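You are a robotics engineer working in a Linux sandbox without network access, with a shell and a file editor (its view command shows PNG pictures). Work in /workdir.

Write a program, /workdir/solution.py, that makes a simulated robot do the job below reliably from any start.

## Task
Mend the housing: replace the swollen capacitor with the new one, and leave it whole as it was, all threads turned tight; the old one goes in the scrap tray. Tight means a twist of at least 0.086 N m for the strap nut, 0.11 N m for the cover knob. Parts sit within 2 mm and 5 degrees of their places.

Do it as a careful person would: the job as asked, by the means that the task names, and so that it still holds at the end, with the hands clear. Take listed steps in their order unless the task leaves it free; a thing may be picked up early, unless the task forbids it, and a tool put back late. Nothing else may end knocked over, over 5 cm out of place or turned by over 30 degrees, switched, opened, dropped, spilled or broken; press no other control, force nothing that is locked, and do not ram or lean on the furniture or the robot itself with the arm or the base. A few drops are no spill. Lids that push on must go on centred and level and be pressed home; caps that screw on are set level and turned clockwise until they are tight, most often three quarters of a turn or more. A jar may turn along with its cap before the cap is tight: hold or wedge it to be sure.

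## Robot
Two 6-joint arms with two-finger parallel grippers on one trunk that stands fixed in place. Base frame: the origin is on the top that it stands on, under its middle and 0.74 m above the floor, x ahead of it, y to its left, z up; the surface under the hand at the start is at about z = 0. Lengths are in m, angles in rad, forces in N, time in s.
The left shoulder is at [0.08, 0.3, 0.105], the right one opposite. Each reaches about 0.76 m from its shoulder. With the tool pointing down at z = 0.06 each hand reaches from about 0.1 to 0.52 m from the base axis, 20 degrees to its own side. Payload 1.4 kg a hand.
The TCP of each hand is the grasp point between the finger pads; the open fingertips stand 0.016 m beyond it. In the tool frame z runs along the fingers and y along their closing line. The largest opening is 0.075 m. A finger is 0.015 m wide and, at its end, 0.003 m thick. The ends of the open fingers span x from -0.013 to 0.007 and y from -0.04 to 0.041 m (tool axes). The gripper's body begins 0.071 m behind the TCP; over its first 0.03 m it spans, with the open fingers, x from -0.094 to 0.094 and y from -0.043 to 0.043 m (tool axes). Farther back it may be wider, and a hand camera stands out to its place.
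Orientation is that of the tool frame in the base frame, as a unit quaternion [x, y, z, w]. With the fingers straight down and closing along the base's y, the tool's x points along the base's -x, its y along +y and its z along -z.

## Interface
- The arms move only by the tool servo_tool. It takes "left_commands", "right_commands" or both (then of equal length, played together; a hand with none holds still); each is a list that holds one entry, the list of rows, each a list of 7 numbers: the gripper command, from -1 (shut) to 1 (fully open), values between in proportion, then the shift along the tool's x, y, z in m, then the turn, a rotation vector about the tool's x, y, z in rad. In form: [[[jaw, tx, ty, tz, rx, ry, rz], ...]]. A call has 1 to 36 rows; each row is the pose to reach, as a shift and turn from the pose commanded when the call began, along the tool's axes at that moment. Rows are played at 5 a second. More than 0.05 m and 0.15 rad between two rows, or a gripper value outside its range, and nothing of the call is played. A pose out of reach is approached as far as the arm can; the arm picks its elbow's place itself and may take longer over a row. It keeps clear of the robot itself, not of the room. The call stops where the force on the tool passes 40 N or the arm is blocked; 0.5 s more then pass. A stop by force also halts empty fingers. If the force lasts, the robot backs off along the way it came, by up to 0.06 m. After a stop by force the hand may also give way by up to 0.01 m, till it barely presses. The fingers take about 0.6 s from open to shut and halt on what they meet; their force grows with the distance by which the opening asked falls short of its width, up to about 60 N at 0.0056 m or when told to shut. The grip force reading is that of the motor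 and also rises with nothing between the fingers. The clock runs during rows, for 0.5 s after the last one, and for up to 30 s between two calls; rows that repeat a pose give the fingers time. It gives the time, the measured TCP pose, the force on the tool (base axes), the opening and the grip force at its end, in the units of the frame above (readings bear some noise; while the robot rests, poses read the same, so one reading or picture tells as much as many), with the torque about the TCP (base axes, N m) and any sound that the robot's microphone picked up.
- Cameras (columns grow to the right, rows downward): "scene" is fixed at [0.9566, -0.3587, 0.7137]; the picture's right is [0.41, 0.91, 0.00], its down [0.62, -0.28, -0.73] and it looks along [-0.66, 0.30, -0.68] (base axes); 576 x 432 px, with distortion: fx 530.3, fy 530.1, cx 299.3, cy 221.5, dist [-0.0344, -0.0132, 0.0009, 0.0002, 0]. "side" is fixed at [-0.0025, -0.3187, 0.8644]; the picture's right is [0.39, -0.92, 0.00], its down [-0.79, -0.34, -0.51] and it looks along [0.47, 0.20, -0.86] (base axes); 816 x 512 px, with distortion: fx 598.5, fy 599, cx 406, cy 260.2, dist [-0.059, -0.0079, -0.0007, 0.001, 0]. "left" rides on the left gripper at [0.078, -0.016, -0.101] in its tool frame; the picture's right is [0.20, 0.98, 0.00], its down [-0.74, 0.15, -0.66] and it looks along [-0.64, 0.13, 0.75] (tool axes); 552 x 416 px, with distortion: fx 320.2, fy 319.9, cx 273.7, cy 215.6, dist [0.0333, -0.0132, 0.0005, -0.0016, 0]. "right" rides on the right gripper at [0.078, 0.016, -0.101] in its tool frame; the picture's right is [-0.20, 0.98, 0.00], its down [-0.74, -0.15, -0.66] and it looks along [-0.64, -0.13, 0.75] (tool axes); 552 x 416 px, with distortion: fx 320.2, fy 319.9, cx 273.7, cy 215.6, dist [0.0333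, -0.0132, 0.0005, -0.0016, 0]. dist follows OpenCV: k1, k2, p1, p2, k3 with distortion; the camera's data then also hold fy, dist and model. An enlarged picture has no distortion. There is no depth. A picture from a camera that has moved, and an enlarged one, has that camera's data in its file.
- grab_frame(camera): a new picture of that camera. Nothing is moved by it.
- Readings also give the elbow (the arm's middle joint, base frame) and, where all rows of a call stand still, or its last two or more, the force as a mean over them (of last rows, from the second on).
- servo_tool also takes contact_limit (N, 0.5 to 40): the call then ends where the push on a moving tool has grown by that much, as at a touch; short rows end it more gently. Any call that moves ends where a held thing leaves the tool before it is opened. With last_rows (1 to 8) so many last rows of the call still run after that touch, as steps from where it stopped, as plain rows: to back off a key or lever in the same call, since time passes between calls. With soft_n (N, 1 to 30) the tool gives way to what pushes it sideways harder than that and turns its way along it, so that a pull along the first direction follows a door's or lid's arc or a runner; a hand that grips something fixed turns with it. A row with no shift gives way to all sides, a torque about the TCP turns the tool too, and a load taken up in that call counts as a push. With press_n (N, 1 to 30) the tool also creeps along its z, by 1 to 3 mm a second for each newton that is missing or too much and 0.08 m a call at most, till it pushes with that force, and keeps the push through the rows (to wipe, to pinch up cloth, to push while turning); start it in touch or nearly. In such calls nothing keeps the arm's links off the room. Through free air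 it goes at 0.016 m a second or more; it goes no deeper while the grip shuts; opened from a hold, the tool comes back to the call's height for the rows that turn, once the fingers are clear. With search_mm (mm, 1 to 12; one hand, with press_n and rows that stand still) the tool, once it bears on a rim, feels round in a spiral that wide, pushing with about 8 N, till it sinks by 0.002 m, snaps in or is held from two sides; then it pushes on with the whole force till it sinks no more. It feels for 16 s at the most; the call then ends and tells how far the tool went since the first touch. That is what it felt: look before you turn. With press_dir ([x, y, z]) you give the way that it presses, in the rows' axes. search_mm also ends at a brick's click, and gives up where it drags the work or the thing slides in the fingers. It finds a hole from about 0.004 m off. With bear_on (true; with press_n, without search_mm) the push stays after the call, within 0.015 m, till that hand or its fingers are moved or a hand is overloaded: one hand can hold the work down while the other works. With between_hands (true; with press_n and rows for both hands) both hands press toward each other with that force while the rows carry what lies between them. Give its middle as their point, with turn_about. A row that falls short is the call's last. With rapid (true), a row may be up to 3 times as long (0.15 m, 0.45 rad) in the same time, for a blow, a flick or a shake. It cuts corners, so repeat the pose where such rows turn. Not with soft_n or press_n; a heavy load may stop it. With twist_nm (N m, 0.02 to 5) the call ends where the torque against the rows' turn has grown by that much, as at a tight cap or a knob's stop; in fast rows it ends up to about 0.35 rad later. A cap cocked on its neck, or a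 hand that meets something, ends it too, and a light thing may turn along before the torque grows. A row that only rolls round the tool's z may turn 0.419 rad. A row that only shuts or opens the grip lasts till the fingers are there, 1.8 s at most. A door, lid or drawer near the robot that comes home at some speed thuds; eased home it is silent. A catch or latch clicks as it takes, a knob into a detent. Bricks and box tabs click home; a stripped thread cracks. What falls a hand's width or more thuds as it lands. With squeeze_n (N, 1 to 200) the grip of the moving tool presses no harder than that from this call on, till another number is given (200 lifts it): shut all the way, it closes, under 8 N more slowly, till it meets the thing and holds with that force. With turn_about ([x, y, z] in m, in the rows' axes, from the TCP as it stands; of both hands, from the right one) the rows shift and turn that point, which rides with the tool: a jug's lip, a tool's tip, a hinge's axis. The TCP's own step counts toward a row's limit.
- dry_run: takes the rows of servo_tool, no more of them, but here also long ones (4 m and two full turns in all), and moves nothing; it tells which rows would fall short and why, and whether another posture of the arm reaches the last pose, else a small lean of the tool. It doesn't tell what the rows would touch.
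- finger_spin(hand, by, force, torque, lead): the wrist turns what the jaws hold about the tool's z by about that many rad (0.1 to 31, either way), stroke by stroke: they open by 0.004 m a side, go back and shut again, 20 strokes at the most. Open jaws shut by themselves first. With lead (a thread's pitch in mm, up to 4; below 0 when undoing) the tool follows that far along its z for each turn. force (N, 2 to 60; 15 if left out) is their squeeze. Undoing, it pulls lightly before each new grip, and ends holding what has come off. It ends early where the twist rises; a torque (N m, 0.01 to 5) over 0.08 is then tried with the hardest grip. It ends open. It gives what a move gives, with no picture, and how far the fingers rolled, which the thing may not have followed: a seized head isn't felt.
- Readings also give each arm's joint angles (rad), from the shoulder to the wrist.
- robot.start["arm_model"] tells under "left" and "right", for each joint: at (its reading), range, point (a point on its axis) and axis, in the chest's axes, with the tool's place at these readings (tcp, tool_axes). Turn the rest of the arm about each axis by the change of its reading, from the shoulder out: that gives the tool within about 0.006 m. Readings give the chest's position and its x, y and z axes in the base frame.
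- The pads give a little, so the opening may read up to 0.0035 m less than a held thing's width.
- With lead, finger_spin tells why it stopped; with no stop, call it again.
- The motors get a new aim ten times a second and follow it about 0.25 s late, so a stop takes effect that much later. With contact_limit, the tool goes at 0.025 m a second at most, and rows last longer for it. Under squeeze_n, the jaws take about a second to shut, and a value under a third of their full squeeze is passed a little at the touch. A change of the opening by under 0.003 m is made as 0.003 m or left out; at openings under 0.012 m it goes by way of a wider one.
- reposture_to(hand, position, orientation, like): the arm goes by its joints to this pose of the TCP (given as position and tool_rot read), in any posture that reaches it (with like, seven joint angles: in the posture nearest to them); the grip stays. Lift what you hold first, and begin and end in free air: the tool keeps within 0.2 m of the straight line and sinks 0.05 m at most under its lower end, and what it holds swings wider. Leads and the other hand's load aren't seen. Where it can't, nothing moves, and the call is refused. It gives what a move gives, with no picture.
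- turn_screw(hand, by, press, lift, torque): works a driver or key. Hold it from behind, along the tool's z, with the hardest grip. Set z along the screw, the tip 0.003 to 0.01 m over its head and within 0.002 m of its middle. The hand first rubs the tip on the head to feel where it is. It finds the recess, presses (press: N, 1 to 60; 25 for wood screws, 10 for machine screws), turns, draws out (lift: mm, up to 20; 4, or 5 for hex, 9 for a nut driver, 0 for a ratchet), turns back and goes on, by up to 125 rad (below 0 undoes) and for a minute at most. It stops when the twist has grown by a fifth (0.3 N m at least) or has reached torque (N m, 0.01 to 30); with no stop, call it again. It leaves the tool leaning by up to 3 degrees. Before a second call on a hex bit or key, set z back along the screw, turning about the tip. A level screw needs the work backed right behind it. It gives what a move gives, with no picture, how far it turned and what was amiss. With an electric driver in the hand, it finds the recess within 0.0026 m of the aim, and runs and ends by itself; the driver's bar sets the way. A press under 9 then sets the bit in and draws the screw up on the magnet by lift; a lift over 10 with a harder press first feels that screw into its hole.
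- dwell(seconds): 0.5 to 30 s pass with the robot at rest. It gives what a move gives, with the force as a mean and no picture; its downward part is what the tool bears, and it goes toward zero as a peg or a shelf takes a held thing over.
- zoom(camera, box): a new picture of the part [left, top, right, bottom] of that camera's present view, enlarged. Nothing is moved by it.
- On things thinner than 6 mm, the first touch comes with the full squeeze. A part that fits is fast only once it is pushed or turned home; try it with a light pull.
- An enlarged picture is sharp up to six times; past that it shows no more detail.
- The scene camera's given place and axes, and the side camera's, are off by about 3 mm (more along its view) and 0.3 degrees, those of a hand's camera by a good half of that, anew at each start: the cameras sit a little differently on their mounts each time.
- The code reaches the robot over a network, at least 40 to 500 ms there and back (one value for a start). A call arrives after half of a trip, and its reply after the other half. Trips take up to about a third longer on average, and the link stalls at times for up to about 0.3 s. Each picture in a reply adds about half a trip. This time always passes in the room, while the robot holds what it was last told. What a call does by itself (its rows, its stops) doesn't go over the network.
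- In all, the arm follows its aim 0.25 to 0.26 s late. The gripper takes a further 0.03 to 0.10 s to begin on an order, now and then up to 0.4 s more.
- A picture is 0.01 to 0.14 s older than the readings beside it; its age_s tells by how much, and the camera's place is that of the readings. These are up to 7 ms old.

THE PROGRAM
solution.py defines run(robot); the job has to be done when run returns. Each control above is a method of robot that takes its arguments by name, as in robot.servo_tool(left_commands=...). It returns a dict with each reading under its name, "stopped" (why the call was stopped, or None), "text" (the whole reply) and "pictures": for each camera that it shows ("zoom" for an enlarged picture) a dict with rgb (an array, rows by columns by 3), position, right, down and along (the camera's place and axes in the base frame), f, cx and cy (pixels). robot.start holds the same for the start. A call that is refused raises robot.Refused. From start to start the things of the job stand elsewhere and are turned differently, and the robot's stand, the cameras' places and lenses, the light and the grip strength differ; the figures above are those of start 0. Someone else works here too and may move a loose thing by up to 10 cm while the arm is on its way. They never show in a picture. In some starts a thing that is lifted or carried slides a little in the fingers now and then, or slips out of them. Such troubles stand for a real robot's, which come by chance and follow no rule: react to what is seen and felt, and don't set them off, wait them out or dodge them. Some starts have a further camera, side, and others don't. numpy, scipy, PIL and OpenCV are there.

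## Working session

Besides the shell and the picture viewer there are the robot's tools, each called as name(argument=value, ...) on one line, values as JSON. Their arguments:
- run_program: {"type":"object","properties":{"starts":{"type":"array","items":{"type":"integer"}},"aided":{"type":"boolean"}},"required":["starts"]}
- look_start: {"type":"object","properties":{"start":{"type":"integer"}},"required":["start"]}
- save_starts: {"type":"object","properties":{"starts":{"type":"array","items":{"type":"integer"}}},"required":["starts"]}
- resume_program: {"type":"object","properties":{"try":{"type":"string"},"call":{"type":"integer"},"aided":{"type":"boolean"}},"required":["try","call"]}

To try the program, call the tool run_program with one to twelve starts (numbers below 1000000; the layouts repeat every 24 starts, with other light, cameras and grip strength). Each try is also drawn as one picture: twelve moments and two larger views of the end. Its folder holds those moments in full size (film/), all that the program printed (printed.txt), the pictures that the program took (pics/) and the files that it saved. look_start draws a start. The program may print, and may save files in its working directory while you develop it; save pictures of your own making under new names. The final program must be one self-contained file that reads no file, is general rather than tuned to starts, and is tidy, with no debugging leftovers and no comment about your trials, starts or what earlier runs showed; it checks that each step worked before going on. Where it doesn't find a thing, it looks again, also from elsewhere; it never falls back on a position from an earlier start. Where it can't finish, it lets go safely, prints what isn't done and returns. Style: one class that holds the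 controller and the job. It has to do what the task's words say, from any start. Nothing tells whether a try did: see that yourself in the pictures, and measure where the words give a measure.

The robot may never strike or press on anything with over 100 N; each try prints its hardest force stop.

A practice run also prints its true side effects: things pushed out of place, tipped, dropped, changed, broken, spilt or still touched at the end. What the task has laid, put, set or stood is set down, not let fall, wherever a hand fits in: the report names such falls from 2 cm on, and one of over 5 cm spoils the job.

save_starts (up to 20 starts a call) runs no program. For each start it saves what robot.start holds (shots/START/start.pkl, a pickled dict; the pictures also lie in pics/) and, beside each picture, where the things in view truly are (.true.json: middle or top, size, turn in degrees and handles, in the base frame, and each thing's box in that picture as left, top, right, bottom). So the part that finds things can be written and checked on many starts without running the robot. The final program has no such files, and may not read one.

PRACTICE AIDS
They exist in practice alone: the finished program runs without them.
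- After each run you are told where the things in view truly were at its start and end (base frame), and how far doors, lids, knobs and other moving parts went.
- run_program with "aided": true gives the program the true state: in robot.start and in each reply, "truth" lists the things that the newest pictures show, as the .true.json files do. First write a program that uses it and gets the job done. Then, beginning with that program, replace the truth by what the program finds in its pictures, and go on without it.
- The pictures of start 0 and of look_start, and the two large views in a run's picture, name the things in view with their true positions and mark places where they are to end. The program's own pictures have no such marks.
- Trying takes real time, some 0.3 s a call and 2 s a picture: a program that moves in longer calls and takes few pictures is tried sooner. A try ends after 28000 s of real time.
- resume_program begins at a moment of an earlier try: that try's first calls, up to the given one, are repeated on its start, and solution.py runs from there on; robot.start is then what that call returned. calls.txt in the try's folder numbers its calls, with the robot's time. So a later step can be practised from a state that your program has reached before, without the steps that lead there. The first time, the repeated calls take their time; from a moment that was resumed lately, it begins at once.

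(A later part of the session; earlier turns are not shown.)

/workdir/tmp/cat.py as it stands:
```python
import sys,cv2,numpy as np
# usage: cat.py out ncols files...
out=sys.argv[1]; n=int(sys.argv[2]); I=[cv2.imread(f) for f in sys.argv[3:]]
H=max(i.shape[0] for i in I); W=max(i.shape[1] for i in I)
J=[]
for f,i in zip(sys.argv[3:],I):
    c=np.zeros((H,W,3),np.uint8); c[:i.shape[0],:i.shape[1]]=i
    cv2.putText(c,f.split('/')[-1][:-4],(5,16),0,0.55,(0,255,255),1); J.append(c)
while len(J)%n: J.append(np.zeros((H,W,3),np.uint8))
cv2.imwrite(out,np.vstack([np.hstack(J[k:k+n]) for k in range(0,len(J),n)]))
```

```bash
cd /workdir && ls -la . src dev tmp runs | head -120
```

```text
.:
total 48
drwxr-xr-x  9 agent agent 4096 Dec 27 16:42 .
drwxr-xr-x 22 root  root  4096 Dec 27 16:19 ..
drwxr-xr-x  2 agent agent 4096 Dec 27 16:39 dev
drwxr-xr-x  2 agent agent 4096 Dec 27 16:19 pics
drwxr-xr-x 16 agent agent 4096 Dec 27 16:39 runs
drwxr-xr-x 26 agent agent 4096 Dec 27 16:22 shots
-rw-r--r--  1 agent agent 4856 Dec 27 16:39 solution.py
drwxr-xr-x  2 agent agent 4096 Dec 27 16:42 src
drwxr-xr-x  3 agent agent 4096 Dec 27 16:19 start0
drwxr-xr-x  2 agent agent 4096 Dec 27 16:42 tmp

dev:
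total 44
drwxr-xr-x 2 agent agent 4096 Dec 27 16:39 .
drwxr-xr-x 9 agent agent 4096 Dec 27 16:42 ..
-rw-r--r-- 1 agent agent 4314 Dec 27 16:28 base.py
-rw-r--r-- 1 agent agent 1032 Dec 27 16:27 edge.py
-rw-r--r-- 1 agent agent 1062 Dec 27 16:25 exp1.py
-rw-r--r-- 1 agent agent 1227 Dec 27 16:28 exp2.py
-rw-r--r-- 1 agent agent  322 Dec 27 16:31 exp3.py
-rw-r--r-- 1 agent agent 1045 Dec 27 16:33 exp4.py
-rw-r--r-- 1 agent agent  542 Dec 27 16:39 exp5.py
-rw-r--r-- 1 agent agent 1364 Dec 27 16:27 vis.py

runs:
total 64
drwxr-xr-x 16 agent agent 4096 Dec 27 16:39 .
drwxr-xr-x  9 agent agent 4096 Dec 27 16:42 ..
drwxr-xr-x  4 agent agent 4096 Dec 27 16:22 003_start16
drwxr-xr-x  4 agent agent 4096 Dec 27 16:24 004_start16
drwxr-xr-x  4 agent agent 4096 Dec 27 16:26 005_start16
drwxr-xr-x  4 agent agent 4096 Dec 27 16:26 005_start4
drwxr-xr-x  4 agent agent 4096 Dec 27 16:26 005_start40
drwxr-xr-x  4 agent agent 4096 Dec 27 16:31 006_start16
drwxr-xr-x  4 agent agent 4096 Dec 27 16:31 007_start1
drwxr-xr-x  4 agent agent 4096 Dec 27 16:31 007_start7
drwxr-xr-x  4 agent agent 4096 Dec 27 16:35 008_start16
drwxr-xr-x  4 agent agent 4096 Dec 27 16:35 008_start4
drwxr-xr-x  4 agent agent 4096 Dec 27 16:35 008_start40
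drwxr-xr-x  4 agent agent 4096 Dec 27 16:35 008_start64
drwxr-xr-x  4 agent agent 4096 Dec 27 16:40 009_start18
drwxr-xr-x  4 agent agent 4096 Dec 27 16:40 009_start4

src:
total 28
drwxr-xr-x 2 agent agent  4096 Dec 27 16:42 .
drwxr-xr-x 9 agent agent  4096 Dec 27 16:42 ..
-rw-r--r-- 1 agent agent  3986 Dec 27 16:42 a_geom.py
-rw-r--r-- 1 agent agent 10146 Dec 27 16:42 b_vision.py
-rw-r--r-- 1 agent agent  2203 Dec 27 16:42 c_parts.py

tmp:
total 76156
drwxr-xr-x 2 agent agent     4096 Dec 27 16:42 .
drwxr-xr-x 9 agent agent     4096 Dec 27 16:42 ..
-rw-r--r-- 1 agent agent  1144450 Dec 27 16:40 a.png
-rw-r--r-- 1 agent agent      510 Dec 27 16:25 cat.py
-rw-r--r-- 1 agent agent     2247 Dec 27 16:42 f1.py
-rw-r--r-- 1 agent agent 66631129 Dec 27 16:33 fit5.pkl
-rw-r--r-- 1 agent agent   780923 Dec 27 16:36 leaf.pkl
-rw-r--r-- 1 agent agent  2356997 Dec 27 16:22 m0.png
-rw-r--r-- 1 agent agent  2266246 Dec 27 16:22 m1.png
-rw-r--r-- 1 agent agent  2307246 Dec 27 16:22 m2.png
-rw-r--r-- 1 agent agent  2409442 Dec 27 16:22 m3.png
-rw-r--r-- 1 agent agent      869 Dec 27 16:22 mont.py
-rw-r--r-- 1 agent agent      509 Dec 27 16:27 o1.py
-rw-r--r-- 1 agent agent     1871 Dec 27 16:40 o10.py
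-rw-r--r-- 1 agent agent      725 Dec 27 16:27 o2.py
-rw-r--r-- 1 agent agent      339 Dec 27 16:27 o3.py
-rw-r--r-- 1 agent agent      930 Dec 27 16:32 o4.py
-rw-r--r-- 1 agent agent     5326 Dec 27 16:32 o5.py
-rw-r--r-- 1 agent agent      279 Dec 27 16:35 o6.py
-rw-r--r-- 1 agent agent     3358 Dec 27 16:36 o7.py
-rw-r--r-- 1 agent agent     2350 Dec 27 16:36 o8.py
-rw-r--r-- 1 agent agent     2541 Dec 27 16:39 o9.py
-rwxr-xr-x 1 agent agent      271 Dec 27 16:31 v.sh
```

```bash
cd /workdir && cat src/a_geom.py src/b_vision.py src/c_parts.py
```

```text
"""Replace the swollen capacitor in the switch housing and close the housing again."""
from types import SimpleNamespace

import cv2
import numpy as np
from scipy.spatial.transform import Rotation

MM = 1e-3
DEG = np.pi / 180
EX, EY, EZ = np.eye(3)
JOINTS = [0, 1, 3, 4, 5, 6]  # the readings that belong to real joints


# ------------------------------------------------------------------ geometry

def rot(vector):
    return cv2.Rodrigues(np.asarray(vector, float))[0]


def rotvec(matrix):
    return Rotation.from_matrix(matrix[:3, :3]).as_rotvec()


def pose(position=(0, 0, 0), rotation=np.eye(3)):
    matrix = np.eye(4)
    matrix[:3, :3] = rotation
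    matrix[:3, 3] = position
    return matrix


def inverse(matrix):
    return pose(-matrix[:3, :3].T @ matrix[:3, 3], matrix[:3, :3].T)


def carry(matrix, points):
    return np.asarray(points, float) @ matrix[:3, :3].T + matrix[:3, 3]


def shifted(matrix, shift):
    return pose(matrix[:3, 3] + shift, matrix[:3, :3])


def nudged(matrix, step):
    """The pose shifted by step[:3] and turned about its own origin by step[3:], in base axes."""
    return pose(matrix[:3, 3] + step[:3], rot(step[3:]) @ matrix[:3, :3])


def difference(goal, start):
    """The step that nudges start into goal."""
    return np.r_[goal[:3, 3] - start[:3, 3], rotvec(goal[:3, :3] @ start[:3, :3].T)]


def unit(vectors):
    vectors = np.asarray(vectors, float)
    return vectors / np.maximum(np.linalg.norm(vectors, axis=-1, keepdims=True), 1e-12)


def heading(vector):
    return np.arctan2(vector[1], vector[0])


def level(angle):
    return np.array([np.cos(angle), np.sin(angle), 0.0])


def wrap(angle, period=2 * np.pi):
    return (angle + period / 2) % period - period / 2


def upright(position, yaw=0.0):
    return pose(position, rot(EZ * yaw))


def tool_down(position, yaw, lean=0.0, toward=None):
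    """A tool pose whose camera faces yaw, with the fingers leaning from the vertical toward a heading."""
    axis = level((yaw if toward is None else toward) - np.pi / 2)
    return pose(position, rot(axis * lean) @ rot(EZ * yaw) @ np.diag([-1.0, 1.0, -1.0]))


def corners(low, high):
    return np.array([[x, y, z] for x in (low[0], high[0]) for y in (low[1], high[1]) for z in (low[2], high[2])], float)


def chain(arm, q):
    """The tool pose, and a point on each joint axis and its direction, at joint angles q."""
    turn, shift, points, axes = np.eye(3), np.zeros(3), [], []
    for point, axis, angle in zip(arm.points, arm.axes, q - arm.at):
        points.append(turn @ point + shift)
        axes.append(turn @ axis)
        turn = turn @ rot(axis * angle)
        shift = points[-1] - turn @ point
    return pose(shift, turn) @ arm.tool, np.array(points), np.array(axes)


def jacobian(tip, points, axes):
    return np.vstack([np.cross(axes, tip - points).T, axes.T])


def solve_joints(arm, goal, q, margin=0.03):
    """Joint angles near q that put the tool at goal, or None."""
    weight = np.array([1, 1, 1, 0.2, 0.2, 0.2])
    before = np.inf
    for count in range(40):
        tool, points, axes = chain(arm, q)
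        error = difference(goal, tool) * weight
        size = np.linalg.norm(error)
        if size < 0.02 * MM:
            return q
        if count > 6 and size > 0.97 * before:
            break
        before = size
        rates = jacobian(tool[:3, 3], points, axes) * weight[:, None]
        step = np.linalg.solve(rates.T @ rates + 1e-5 * np.eye(6), rates.T @ error)
        q = np.clip(q + step / max(1, 2 * np.abs(step).max()), arm.low + margin, arm.high - margin)
    return None


def gravity_torques(tool, points, axes):
    """Roughly what the arm's own weight asks of each joint."""
    centres = np.vstack([points[0], (points[1:5] + points[2:6]) / 2, points[5] + 0.03 * tool[:3, 2]])
    weights = -9.81 * np.array([0, 1.2, 0.9, 0.4, 0.35, 0.6])[:, None] * EZ
    return np.array([axes[j] @ np.cross(centres[j:] - points[j], weights[j:]).sum(0) for j in range(6)])


# ------------------------------------------------------------------ pictures

def make_view(picture):
    """A picture without distortion, with its camera's pose and lens."""
    rgb = picture["rgb"]
    focal = np.array([picture["f"], picture.get("fy", picture["f"])], float)
    centre = np.array([picture["cx"], picture["cy"]], float)
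    if picture.get("dist") is not None:
        lens = np.array([[focal[0], 0, centre[0]], [0, focal[1], centre[1]], [0, 0, 1]])
        rgb = cv2.undistort(rgb, lens, np.asarray(picture["dist"], float))
    axes = Rotation.from_matrix(np.array([picture["right"], picture["down"], picture["along"]]).T).as_matrix()
    image = cv2.GaussianBlur(np.log(rgb.astype(np.float32) + 16), (0, 0), 0.9)
    return SimpleNamespace(rgb=rgb, image=image, focal=focal, centre=centre, size=np.array(rgb.shape[1::-1]),
                           pose=pose(picture["position"], axes), blind=np.zeros(rgb.shape[:2], np.uint8))


def project(view, points):
    local = carry(inverse(view.pose), points)
    return local[..., :2] / np.maximum(local[..., 2:], 1e-4) * view.focal + view.centre


def back_project(view, pixels, height):
    """Where the rays through these pixels meet a level plane."""
    flat = (np.asarray(pixels, float) - view.centre) / view.focal
    rays = np.concatenate([flat, np.ones_like(flat[..., :1])], -1) @ view.pose[:3, :3].T
    return view.pose[:3, 3] + rays * ((height - view.pose[2, 3]) / np.minimum(rays[..., 2:], -1e-3))


def sample(image, pixels, method=cv2.INTER_LINEAR):
    grid = np.clip(pixels, -1e4, 1e4).astype(np.float32).reshape(len(pixels), -1, 2)
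    values = cv2.remap(image, grid[..., 0], grid[..., 1], method, borderMode=cv2.BORDER_REPLICATE)
    return values.reshape(pixels.shape[:-1] + image.shape[2:])


def in_sight(view, pixels, margin=4):
    inside = np.all((pixels > margin) & (pixels < view.size - 1 - margin), axis=-1)
    return inside & (sample(view.blind, pixels, cv2.INTER_NEAREST) == 0)


def paint(view, mask, points, grow=0):
    """Mark the convex outline of these points in a mask of the view."""
    hull = cv2.convexHull(np.clip(project(view, points), -2e4, 2e4).round().astype(np.int32))
    cv2.fillConvexPoly(mask, hull, 1)
    if grow >= 1:
        cv2.polylines(mask, [hull], True, 1, int(2 * grow))


# An outline is an array of rows: point, tangent, outward direction, polarity (1: brighter outside, 0: either).

def edge(start, end, outward, polarity=0, spacing=1.5 * MM):
    start, end = np.asarray(start, float), np.asarray(end, float)
    count = max(2, int(np.linalg.norm(end - start) / spacing))
    points = start + (end - start) * (np.arange(count)[:, None] + 0.5) / count
    return np.c_[points, np.tile(np.r_[unit(end - start), unit(outward), polarity], (count, 1))]


def ring(centre, radius, eye, count, polarity=0, side="all", rounding=0.0):
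    """A level circle: all of it, its 'near' or 'far' half, or the 'brow' of a rounded upper edge."""
    angles = (np.arange(count) + 0.5) * 2 * np.pi / count
    out = np.c_[np.cos(angles), np.sin(angles), 0 * angles]
    along = np.cross(EZ, out)
    points = np.asarray(centre, float) + radius * out
    sight = unit(eye - points)
    facing = (sight * out).sum(1)
    if side == "brow":
        out = unit(np.cross(along, sight))
        points = points + rounding * out
    keep = {"all": facing > -2, "near": facing > 0.04, "far": facing < -0.04, "brow": facing < 0.0}[side]
    return np.c_[points, along, out, np.full(count, polarity)][keep]


def flanks(centre, radius, low, high, eye, polarity=0, spacing=1.5 * MM):
    """The two sides of an upright cylinder."""
    offset = eye[:2] - centre[:2]
    if np.linalg.norm(offset) < 1.05 * radius:
        return np.zeros((0, 10))
    spread = np.arccos(radius / np.linalg.norm(offset))
    sides = [level(heading(offset) + sign * spread) for sign in (1, -1)]
    foot = np.r_[centre[:2], 0]
    return np.vstack([edge(foot + radius * out + low * EZ, foot + radius * out + high * EZ, out, polarity, spacing) for out in sides])


def unhidden(outline, eye, cylinders=(), boxes=()):
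    """The part of an outline that no upright cylinder (x, y, radius, low, high) or box (low, high) hides."""
    points = outline[:, :3]
    rays = eye - points
    rays[np.abs(rays) < 1e-9] = 1e-9
    seen = np.ones(len(points), bool)
    for x, y, radius, low, high in cylinders:
        limits = np.sort((np.array([low, high]) - points[:, 2:]) / rays[:, 2:], axis=1).clip(0, 1)
        flat = points[:, :2] - (x, y)
        nearest = np.clip(-(flat * rays[:, :2]).sum(1) / (rays[:, :2] ** 2).sum(1), limits[:, 0], limits[:, 1])
        seen &= (limits[:, 1] <= limits[:, 0]) | (np.linalg.norm(flat + nearest[:, None] * rays[:, :2], axis=1) > radius)
    for low, high in boxes:
        limits = np.sort([(np.asarray(low) - points) / rays, (np.asarray(high) - points) / rays], axis=0)
        seen &= limits[0].max(1).clip(0, 1) >= limits[1].min(1).clip(0, 1)
    return outline[seen]


def trace(view, shape, place):
    """The visible points of a shape at this place, their pixels, their normals in the picture and polarities."""
    outline = shape(carry(inverse(place), view.pose[:3, 3]))
    points = carry(place, outline[:, :3])
    pixels = project(view, points)
    along = project(view, points + 1e-4 * outline[:, 3:6] @ place[:3, :3].T) - pixels
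    out = project(view, points + 1e-4 * outline[:, 6:9] @ place[:3, :3].T) - pixels
    normals = unit(along[:, ::-1] * (1, -1))
    normals *= np.where((normals * out).sum(1) < 0, -1, 1)[:, None]
    seen = in_sight(view, pixels) if len(pixels) else np.zeros(0, bool)
    return points[seen], pixels[seen], normals[seen], outline[seen, 9]


def edge_strength(slopes, polarity):
    """How clear an edge these colour slopes make, from 0 to 1."""
    size = np.sqrt((slopes ** 2).mean(-1))
    size = np.where(polarity * slopes.mean(-1) < 0, 0, size)
    return size / (size + 0.05)


def measure_edges(view, shape, place, reach):
    """For each point of the shape, how far the nearest clear edge lies (m), and how a nudge of the shape changes that."""
    points, pixels, normals, polarity = trace(view, shape, place)
    if len(points) < 3:
        return np.zeros((0, 6)), np.zeros(0), np.zeros(0), np.zeros(0)
    local = carry(inverse(view.pose), points)
    grain = local[:, 2] / view.focal[0]
    steps = np.arange(-1, 1.001, 1 / np.ceil(max(2.5, reach / np.median(grain)) * 1.5))
    span = np.maximum(2.5, reach / grain)
    line = pixels[:, None] + (steps * span[:, None])[..., None] * normals[:, None]
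    sideways = normals[:, None, ::-1] * (1, -1)
    profile = sum(sample(view.image, line + k * sideways, cv2.INTER_CUBIC) for k in (-2, -0.7, 0.7, 2)) / 4
    spacing = span * (steps[1] - steps[0])
    strength = edge_strength(np.gradient(profile, axis=1) / spacing[:, None, None], polarity[:, None])
    left, middle, right = strength[:, :-2], strength[:, 1:-1], strength[:, 2:]
    peaks = np.where((middle >= left) & (middle > right), middle * (1 - 0.4 * steps[1:-1] ** 2), 0)
    rows, best = np.arange(len(points)), peaks.argmax(1)
    left, middle, right = left[rows, best], middle[rows, best], right[rows, best]
    fine = np.clip(0.5 * (left - right) / np.minimum(left - 2 * middle + right, -1e-9), -0.5, 0.5)
    gaps = (steps[best + 1] * span + fine * spacing) * grain
    rates = np.c_[normals, -(normals * local[:, :2]).sum(1) / local[:, 2]] @ view.pose[:3, :3].T
    rates = np.c_[rates, np.cross(points - place[:3, 3], rates)]
    return rates, gaps, np.clip((peaks[rows, best] - 0.15) / 0.3, 0, 1), grain


def fit_shape(views, shape, place, spread, reaches, prior=None):
    """Refine a shape's place by the edges in these views; spread is the doubt about each of its six freedoms."""
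    prior = place if prior is None else prior
    stiffness = np.diag(1 / np.square(spread))
    information, support, count = np.zeros((6, 6)), 0.0, 0
    for reach in reaches:
        rates, gaps, clarity, grain = map(np.concatenate, zip(*(measure_edges(view, shape, place, reach) for view in views)))
        count = len(gaps)
        if count < 6:
            break
        noise = np.hypot(np.hypot(0.4 * grain, 0.08 * MM), reach / 12)
        step = np.zeros(6)
        for tolerance in (8, 4, 2.5, 2, 2):
            agreement = 1 / (1 + ((gaps - rates @ step) / (tolerance * noise)) ** 2) ** 2
            weighted = rates.T * (clarity * agreement / noise ** 2) / 4
            information = weighted @ rates
            step = np.linalg.solve(information + stiffness, weighted @ gaps + stiffness @ difference(prior, place))
        place = nudged(place, step)
        support = (clarity * (np.abs(gaps - rates @ step) < 3 * noise)).mean()
    return SimpleNamespace(place=place, information=information, support=support, count=count)


def shift_scores(view, shape, place, shifts, blur=1.0):
    """How well the shape's outline meets edges when it is moved in the picture by each of these pixel shifts."""
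    _, pixels, normals, polarity = trace(view, shape, place)
    if len(pixels) < 6:
        return np.zeros(len(shifts))
    cache = view.__dict__.setdefault("slopes", {})
    if blur not in cache:
        soft = cv2.GaussianBlur(view.image, (0, 0), blur)
        cache[blur] = [cv2.Sobel(soft, cv2.CV_32F, dx, 1 - dx) * np.float32(np.hypot(1, blur) / 8) for dx in (1, 0)]
    moved = pixels[:, None] + shifts
    slopes = sum(sample(part, moved) * normals[:, k, None, None].astype(np.float32) for k, part in enumerate(cache[blur]))
    return edge_strength(slopes, polarity[:, None]).mean(0)


def slide_shape(view, shape, place, reach, count=12):
    """Slide a shape across the line of sight to where its outline meets the most edges; gives place and score."""
    grain = carry(inverse(view.pose), place[:3, 3])[2] / view.focal[0]
    steps = np.linspace(-1, 1, 2 * count + 1) * reach / grain
    shifts = np.stack(np.meshgrid(steps, steps), -1).reshape(-1, 2)
    scores = shift_scores(view, shape, place, shifts, max(1.0, round(0.5 * (steps[1] - steps[0]))))
    return shifted(place, view.pose[:3, :2] @ shifts[scores.argmax()] * grain), scores.max()


# ------------------------------------------------------------------ the hand and the parts, as outlines seen from an eye

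TIP = 15.5 * MM  # how far the fingertips stand beyond the TCP
FP = dict(xf=7.9, t0=3.0, t1=7.0, xb0=-6.4, xb1=-26.5, tb=0.3, zt=15.3, mid=0.0)


def finger_outline(gap):
    def shape(eye):
        parts = []
        for side in (1, -1):
            def at(x, depth, z):
                return np.array([x * MM, side * (gap / 2 + depth * MM), z * MM])
            parts.append(edge(at(FP['xf'], FP['t0'], 11), at(FP['xf'], FP['t1'], -13), side * EY, 1))
            parts.append(edge(at(FP['xf'] - 1, 0.3, FP['zt']), at(FP['xf'] - 1, 1.7, FP['zt']), EZ, 1, 0.4 * MM))
            if side * eye[1] < gap / 2 - 6 * MM:
                parts.append(edge(at(FP['xb0'], 0, 12), at(FP['xb1'], FP['tb'], -10), -side * EY, 1))
                parts.append(edge(at(4, 0, FP['zt']), at(-2.5, 0, FP['zt']), -side * EY, 1))
        return np.vstack(parts)
    return shape


def finger_solids(gap):
    """Convex pieces that cover the fingers and the slide behind them, in the tool frame."""
    sections = [(15.5, -4, 2.3), (-15.5, -32, 7.5), (-62, -75, 27)]
    pieces = [corners((-0.09, -0.075, -0.09), (0.012, 0.075, -0.062))]
    for side in (1, -1):
        slabs = [np.array([[x * MM, side * (gap / 2 + depth * MM), z * MM] for x in (8, back) for depth in (0, thick)])
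                 for z, back, thick in sections]
        pieces += [np.vstack(slabs[:2]), np.vstack(slabs[1:])]
    return pieces


HP = dict(r0=56.0, z0=70.0, rho=6.0, rw=62.0, rb=69.8, zb=0.0, rs=66.0, zs=12.0, rhos=4.0, rbo=14.0, zbo=76.0, ri=64.0, zi=25.0)


def closed_outline(eye):
    P = {k: v * MM for k, v in HP.items()}
    origin = np.zeros(3)
    outline = np.vstack([
        ring(EZ * P['z0'], P['r0'], eye, 150, 1, "brow", P['rho']),
        ring(EZ * P['zb'], P['rb'], eye, 150, 1, "near"),
        ring(EZ * P['zs'], P['rs'], eye, 150, 1, "brow", P['rhos']),
        ring(EZ * P['zi'], P['ri'], eye, 150, 1, "near"),
        ring(EZ * P['zbo'], P['rbo'], eye, 40, 1, "near")])
    return unhidden(outline, eye, [(0, 0, 0.0605, 0, 0.0715), (0, 0, 0.016, 0.082, 0.108), (0, 0, 0.0632, 0, 0.024)])
```

```bash
cd /workdir && cat dev/base.py; cat tmp/v.sh; cat tmp/f1.py; cat shots/0/pics/*scene*.true.json | head -120
```

```text
import numpy as np, cv2, time, pickle
from scipy.spatial.transform import Rotation as Rot
from scipy.optimize import least_squares
np.set_printoptions(precision=4, suppress=True, linewidth=160)
J=[0,1,3,4,5,6]
def rv(v): return Rot.from_rotvec(v).as_matrix()
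def lg(R): return Rot.from_matrix(R).as_rotvec()
def T(R,p):
    M=np.eye(4); M[:3,:3]=R; M[:3,3]=p; return M
def inv(M): return T(M[:3,:3].T,-M[:3,:3].T@M[:3,3])
class Arm:
    def __init__(s,start,h):
        m=start['arm_model'][h]; c=np.array(start['chest position'])
        s.at=np.array(m['at'])[J]; s.rng=np.array(m['range'])[J]
        s.pt=np.array(m['point'])[J]+c; s.ax=np.array(m['axis'])[J]; s.ax/=np.linalg.norm(s.ax,axis=1)[:,None]
        s.T0=T(Rot.from_matrix(np.array(m['tool_axes']).T).as_matrix(),np.array(m['tcp'])+c)
    def chain(s,q):
        M=np.eye(4); P=[];A=[]
        for i in range(6):
            P.append(M[:3,:3]@s.pt[i]+M[:3,3]); A.append(M[:3,:3]@s.ax[i])
            R=rv(s.ax[i]*(q[i]-s.at[i])); M=M@T(R,s.pt[i]-R@s.pt[i])
        return M@s.T0,np.array(P),np.array(A)
    def fk(s,q): return s.chain(q)[0]
    def ik(s,G,q0,margin=0.02):
        q=np.array(q0,float)
        for it in range(40):
            M,P,A=s.chain(q)
            e=np.r_[G[:3,3]-M[:3,3],0.2*lg(G[:3,:3]@M[:3,:3].T)]
            if np.linalg.norm(e)<1e-5: break
            Jm=np.vstack([np.cross(A,M[:3,3]-P).T,0.2*A.T])
            d=np.linalg.solve(Jm.T@Jm+1e-5*np.eye(6),Jm.T@e)
            q=np.clip(q+d*min(1,0.5/np.abs(d).max()),s.rng[:,0]+margin,s.rng[:,1]-margin)
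        return q,np.linalg.norm(e)
DOWN=np.diag([-1.,1,-1])
def tool(p,yaw,lean=0,leandir=0):
    """yaw: heading of the tool's -x; lean: fingers tip toward leandir"""
    R=rv([0,0,yaw])@DOWN
    R=rv(lean*np.array([np.sin(leandir),-np.cos(leandir),0]))@R
    return T(R,p)
class Dev:
    def __init__(s,robot,h):
        s.r=robot; s.h=h; s.last=robot.start; s.log=[]; s.jaw=1
        s.arm=Arm(robot.start,h) if 'arm_model' in robot.start else Arm(pickle.load(open('/workdir/shots/16/start.pkl','rb')),h)
    def pose(s): return T(Rot.from_quat(s.last[s.h+'_tool_rot']).as_matrix(),s.last[s.h+'_position'])
    def q(s): return np.array(s.last[s.h+'_joint angles'])[J]
    def rows(s,Ms,**k):
        M0=inv(s.pose()); rows=[]
        for M in Ms:
            D=M0@M; rows.append([float(s.jaw),*D[:3,3],*lg(D[:3,:3])])
        s.last=s.r.servo_tool(**{s.h+'_commands':[rows]},**k); return s.last
    def line(s,G,step=0.03,astep=0.12,**k):
        M=s.pose(); d=G[:3,3]-M[:3,3]; w=lg(G[:3,:3]@M[:3,:3].T)
        n=int(max(1,np.ceil(np.linalg.norm(d)/step),np.ceil(np.linalg.norm(w)/astep)))
        return s.rows([T(rv(w*(i+1)/n)@M[:3,:3],M[:3,3]+d*(i+1)/n) for i in range(n)],**k)
    def joint(s,q1):
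        q0=s.q(); n=int(max(1,np.ceil(np.abs(q1-q0).sum()/0.13)))
        Ms=[s.arm.fk(q0+(q1-q0)*(i+1)/n) for i in range(n)]
        for i in range(0,n,30): s.rows(Ms[i:i+30])
    def go(s,G,n=2):
        for i in range(n): s.line(G)
    def grip(s,jaw,**k):
        s.jaw=jaw; s.last=s.r.servo_tool(**{s.h+'_commands':[[[jaw,0,0,0,0,0,0]]]},**k); return s.last
    def snap(s,tag='',cam=None,box=None):
        cam=cam or s.h
        r=s.r.zoom(camera=cam,box=box) if box else s.r.grab_frame(camera=cam)
        p=r['pictures']['zoom' if box else cam]
        s.log.append(dict(tag=tag,cam=cam,pic=p,rd={k:v for k,v in s.last.items() if k not in('pictures','text')},truth=r.get('truth')))
        cv2.imwrite('s%02d_%s.png'%(len(s.log)-1,tag),p['rgb'][...,::-1])
        return p
    def save(s): pickle.dump(dict(log=s.log,start=s.r.start),open('log.pkl','wb'))
    def show(s,tag=''):
        r=s.last;h=s.h
        print(tag,'t',r['t'],'p',r[h+'_position'],'F',r[h+'_wrist_force'],'Tq',r[h+'_wrist_torque'],'gap',r[h+'_finger_gap'],r[h+'_grip_force'],'stop',r['stopped'],[l for l in r['text'].split('\n') if not l.startswith(('left_','right_','chest','t:','right joints','left joints'))])
def thing(r,name):
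    for t in r['truth']:
        if t['name']==name: return t
def boxat(p,X,half):
    Y=np.array([p['right'],p['down'],p['along']])@(np.array(X)-p['position'])
    u,v=p['f']*Y[0]/Y[2]+p['cx'],p['f']*Y[1]/Y[2]+p['cy']; r=p['f']*half/Y[2]; H,W=p['rgb'].shape[:2]
    return [int(max(0,u-r*W/H)),int(max(0,v-r)),int(min(W,u+r*W/H)),int(min(H,v+r))]
#!/bin/bash
# v.sh ncols scale files
n=$1; s=$2; shift; shift
python3 /workdir/tmp/cat.py /workdir/tmp/a.png $n "$@"
python3 -c "
import cv2;i=cv2.imread('/workdir/tmp/a.png');cv2.imwrite('/workdir/tmp/a.png',cv2.resize(i,None,fx=$s,fy=$s,interpolation=cv2.INTER_AREA))"
import sys,pickle
exec(''.join(open(f'src/{n}.py').read() for n in('a_geom','b_vision','c_parts')))
np.set_printoptions(precision=2, suppress=True, linewidth=160)
V=[]
def add(name,p,rd,h):
    v=make_view(p); M=pose(rd[h+'_position'],Rotation.from_quat(rd[h+'_tool_rot']).as_matrix()); v.pose=inverse(M)@v.pose
    V.append((name,h,v,rd[h+'_finger_gap']))
for s in range(24):
    d=pickle.load(open(f'shots/{s}/start.pkl','rb'))
    for h in('left','right'): add(s,d['pictures'][h],d,h)
sp=np.r_[[.003]*3,[1e-5]*3]
def fit(v,gap,P=None):
    sh=finger_outline(gap)
    if P is None: P,_=slide_shape(v,sh,np.eye(4),.005,8)
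    return fit_shape([v],sh,P,sp,[.002,.001,.0006,.0005],np.eye(4))
F=[fit(v,g) for n,h,v,g in V]
for it in range(4):
    X=np.array([f.place[:3,3] for f in F])*1000; ok=np.array([f.support>.5 for f in F])
    print('mean',X[ok].mean(0),X[ok][::2].mean(0),'sd',X[ok].std(0),'support',np.median([f.support for f in F]),ok.sum())
    keys=['xf','t0','t1','xb0','xb1','tb','zt']; A=np.eye(len(keys))/1.0**2; b=np.zeros(len(keys))
    for (n,h,v,g),f in zip(V,F):
        if f.support<.5: continue
        sh=finger_outline(g); rates,gaps,cl,gr=measure_edges(v,sh,f.place,.0006); rates=rates[:,:3]
        P0=trace(v,sh,f.place)[0]; D=[]
        for k in keys:
            FP[k]+=1e-4; P1=trace(v,sh,f.place)[0]; FP[k]-=1e-4
            if len(P1)!=len(P0): break
            D.append(((P1-P0)*rates).sum(1)/1e-4)
        else:
            Jm=np.c_[np.array(D).T,rates]; w=cl/(1+(gaps/.0002)**2)/.0002**2
            H=Jm.T@(Jm*w[:,None]); r=Jm.T@(gaps*w); H[-3:,-3:]+=np.eye(3)/.0013**2; r[-3:]-=f.place[:3,3]/.0013**2
            K=H[:-3,-3:]@np.linalg.inv(H[-3:,-3:]); A+=H[:-3,:-3]-K@H[-3:,:-3]; b+=r[:-3]-K@r[-3:]
    for k,d in zip(keys,np.linalg.solve(A,b)): FP[k]+=d
    print({k:round(float(v),2) for k,v in FP.items()})
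    F=[fit(v,g,f.place) for (n,h,v,g),f in zip(V,F)]
print(np.array([f.support for f in F]))
for run,h in (('009_start4','left'),('009_start18','right')):
    V=[]
    for l in pickle.load(open(f'runs/{run}/log.pkl','rb'))['log'][:10]: add(l['tag'],l['pic'],l['rd'],h)
    for n,h,v,g in V:
        f=fit(v,g); print(run,n,g,f.place[:3,3]*1000,(f.place[:3,3]-v.pose[:3,3])*1000,round(f.support,2))
{"time_s": 0.0, "things": [{"name": "brown switch housing", "centre": [0.392, -0.092, 0.049], "size": [0.14, 0.14, 0.097], "yaw": -34.0, "tilt": 0, "foot_top_z": [0.0, 0.097], "box": [261, 255, 341, 301]}, {"name": "housing cover", "centre": [0.392, -0.092, 0.052], "size": [0.124, 0.124, 0.072], "yaw": -34.0, "tilt": 0, "foot_top_z": [0.016, 0.088], "box": [265, 217, 338, 289]}, {"name": "new capacitor", "centre": [0.641, -0.089, 0.021], "size": [0.038, 0.02, 0.037], "yaw": -41.0, "tilt": 90, "foot_top_z": [0.011, 0.031], "box": [359, 361, 389, 395]}, {"name": "cover knob", "centre": [0.392, -0.092, 0.097], "size": [0.025, 0.025, 0.018], "yaw": -34.0, "tilt": 0, "foot_top_z": [0.088, 0.106], "box": [294, 224, 310, 241]}, {"name": "scrap", "top": [0.198, -0.075, 0.004], "size": [0.124, 0.104], "yaw": 10.0}, {"name": "switch housing leaflet", "centre": [0.487, 0.143, 0.133], "size": [0.42, 0.193, 0.265], "yaw": -5.0, "tilt": 0, "foot_top_z": [0.0, 0.265], "box": [346, 73, 601, 382]}, {"name": "scrap tray", "centre": [0.198, -0.075, 0.015], "size": [0.13, 0.11, 0.03], "yaw": 10.0, "tilt": 0, "foot_top_z": [0.0, 0.03], "box": [230, 167, 308, 229]}, {"name": "spares board", "centre": [0.686, -0.095, 0.01], "size": [0.12, 0.12, 0.02], "yaw": 22.0, "tilt": 0, "foot_top_z": [0.0, 0.02], "box": [327, 358, 447, 451]}]}
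```

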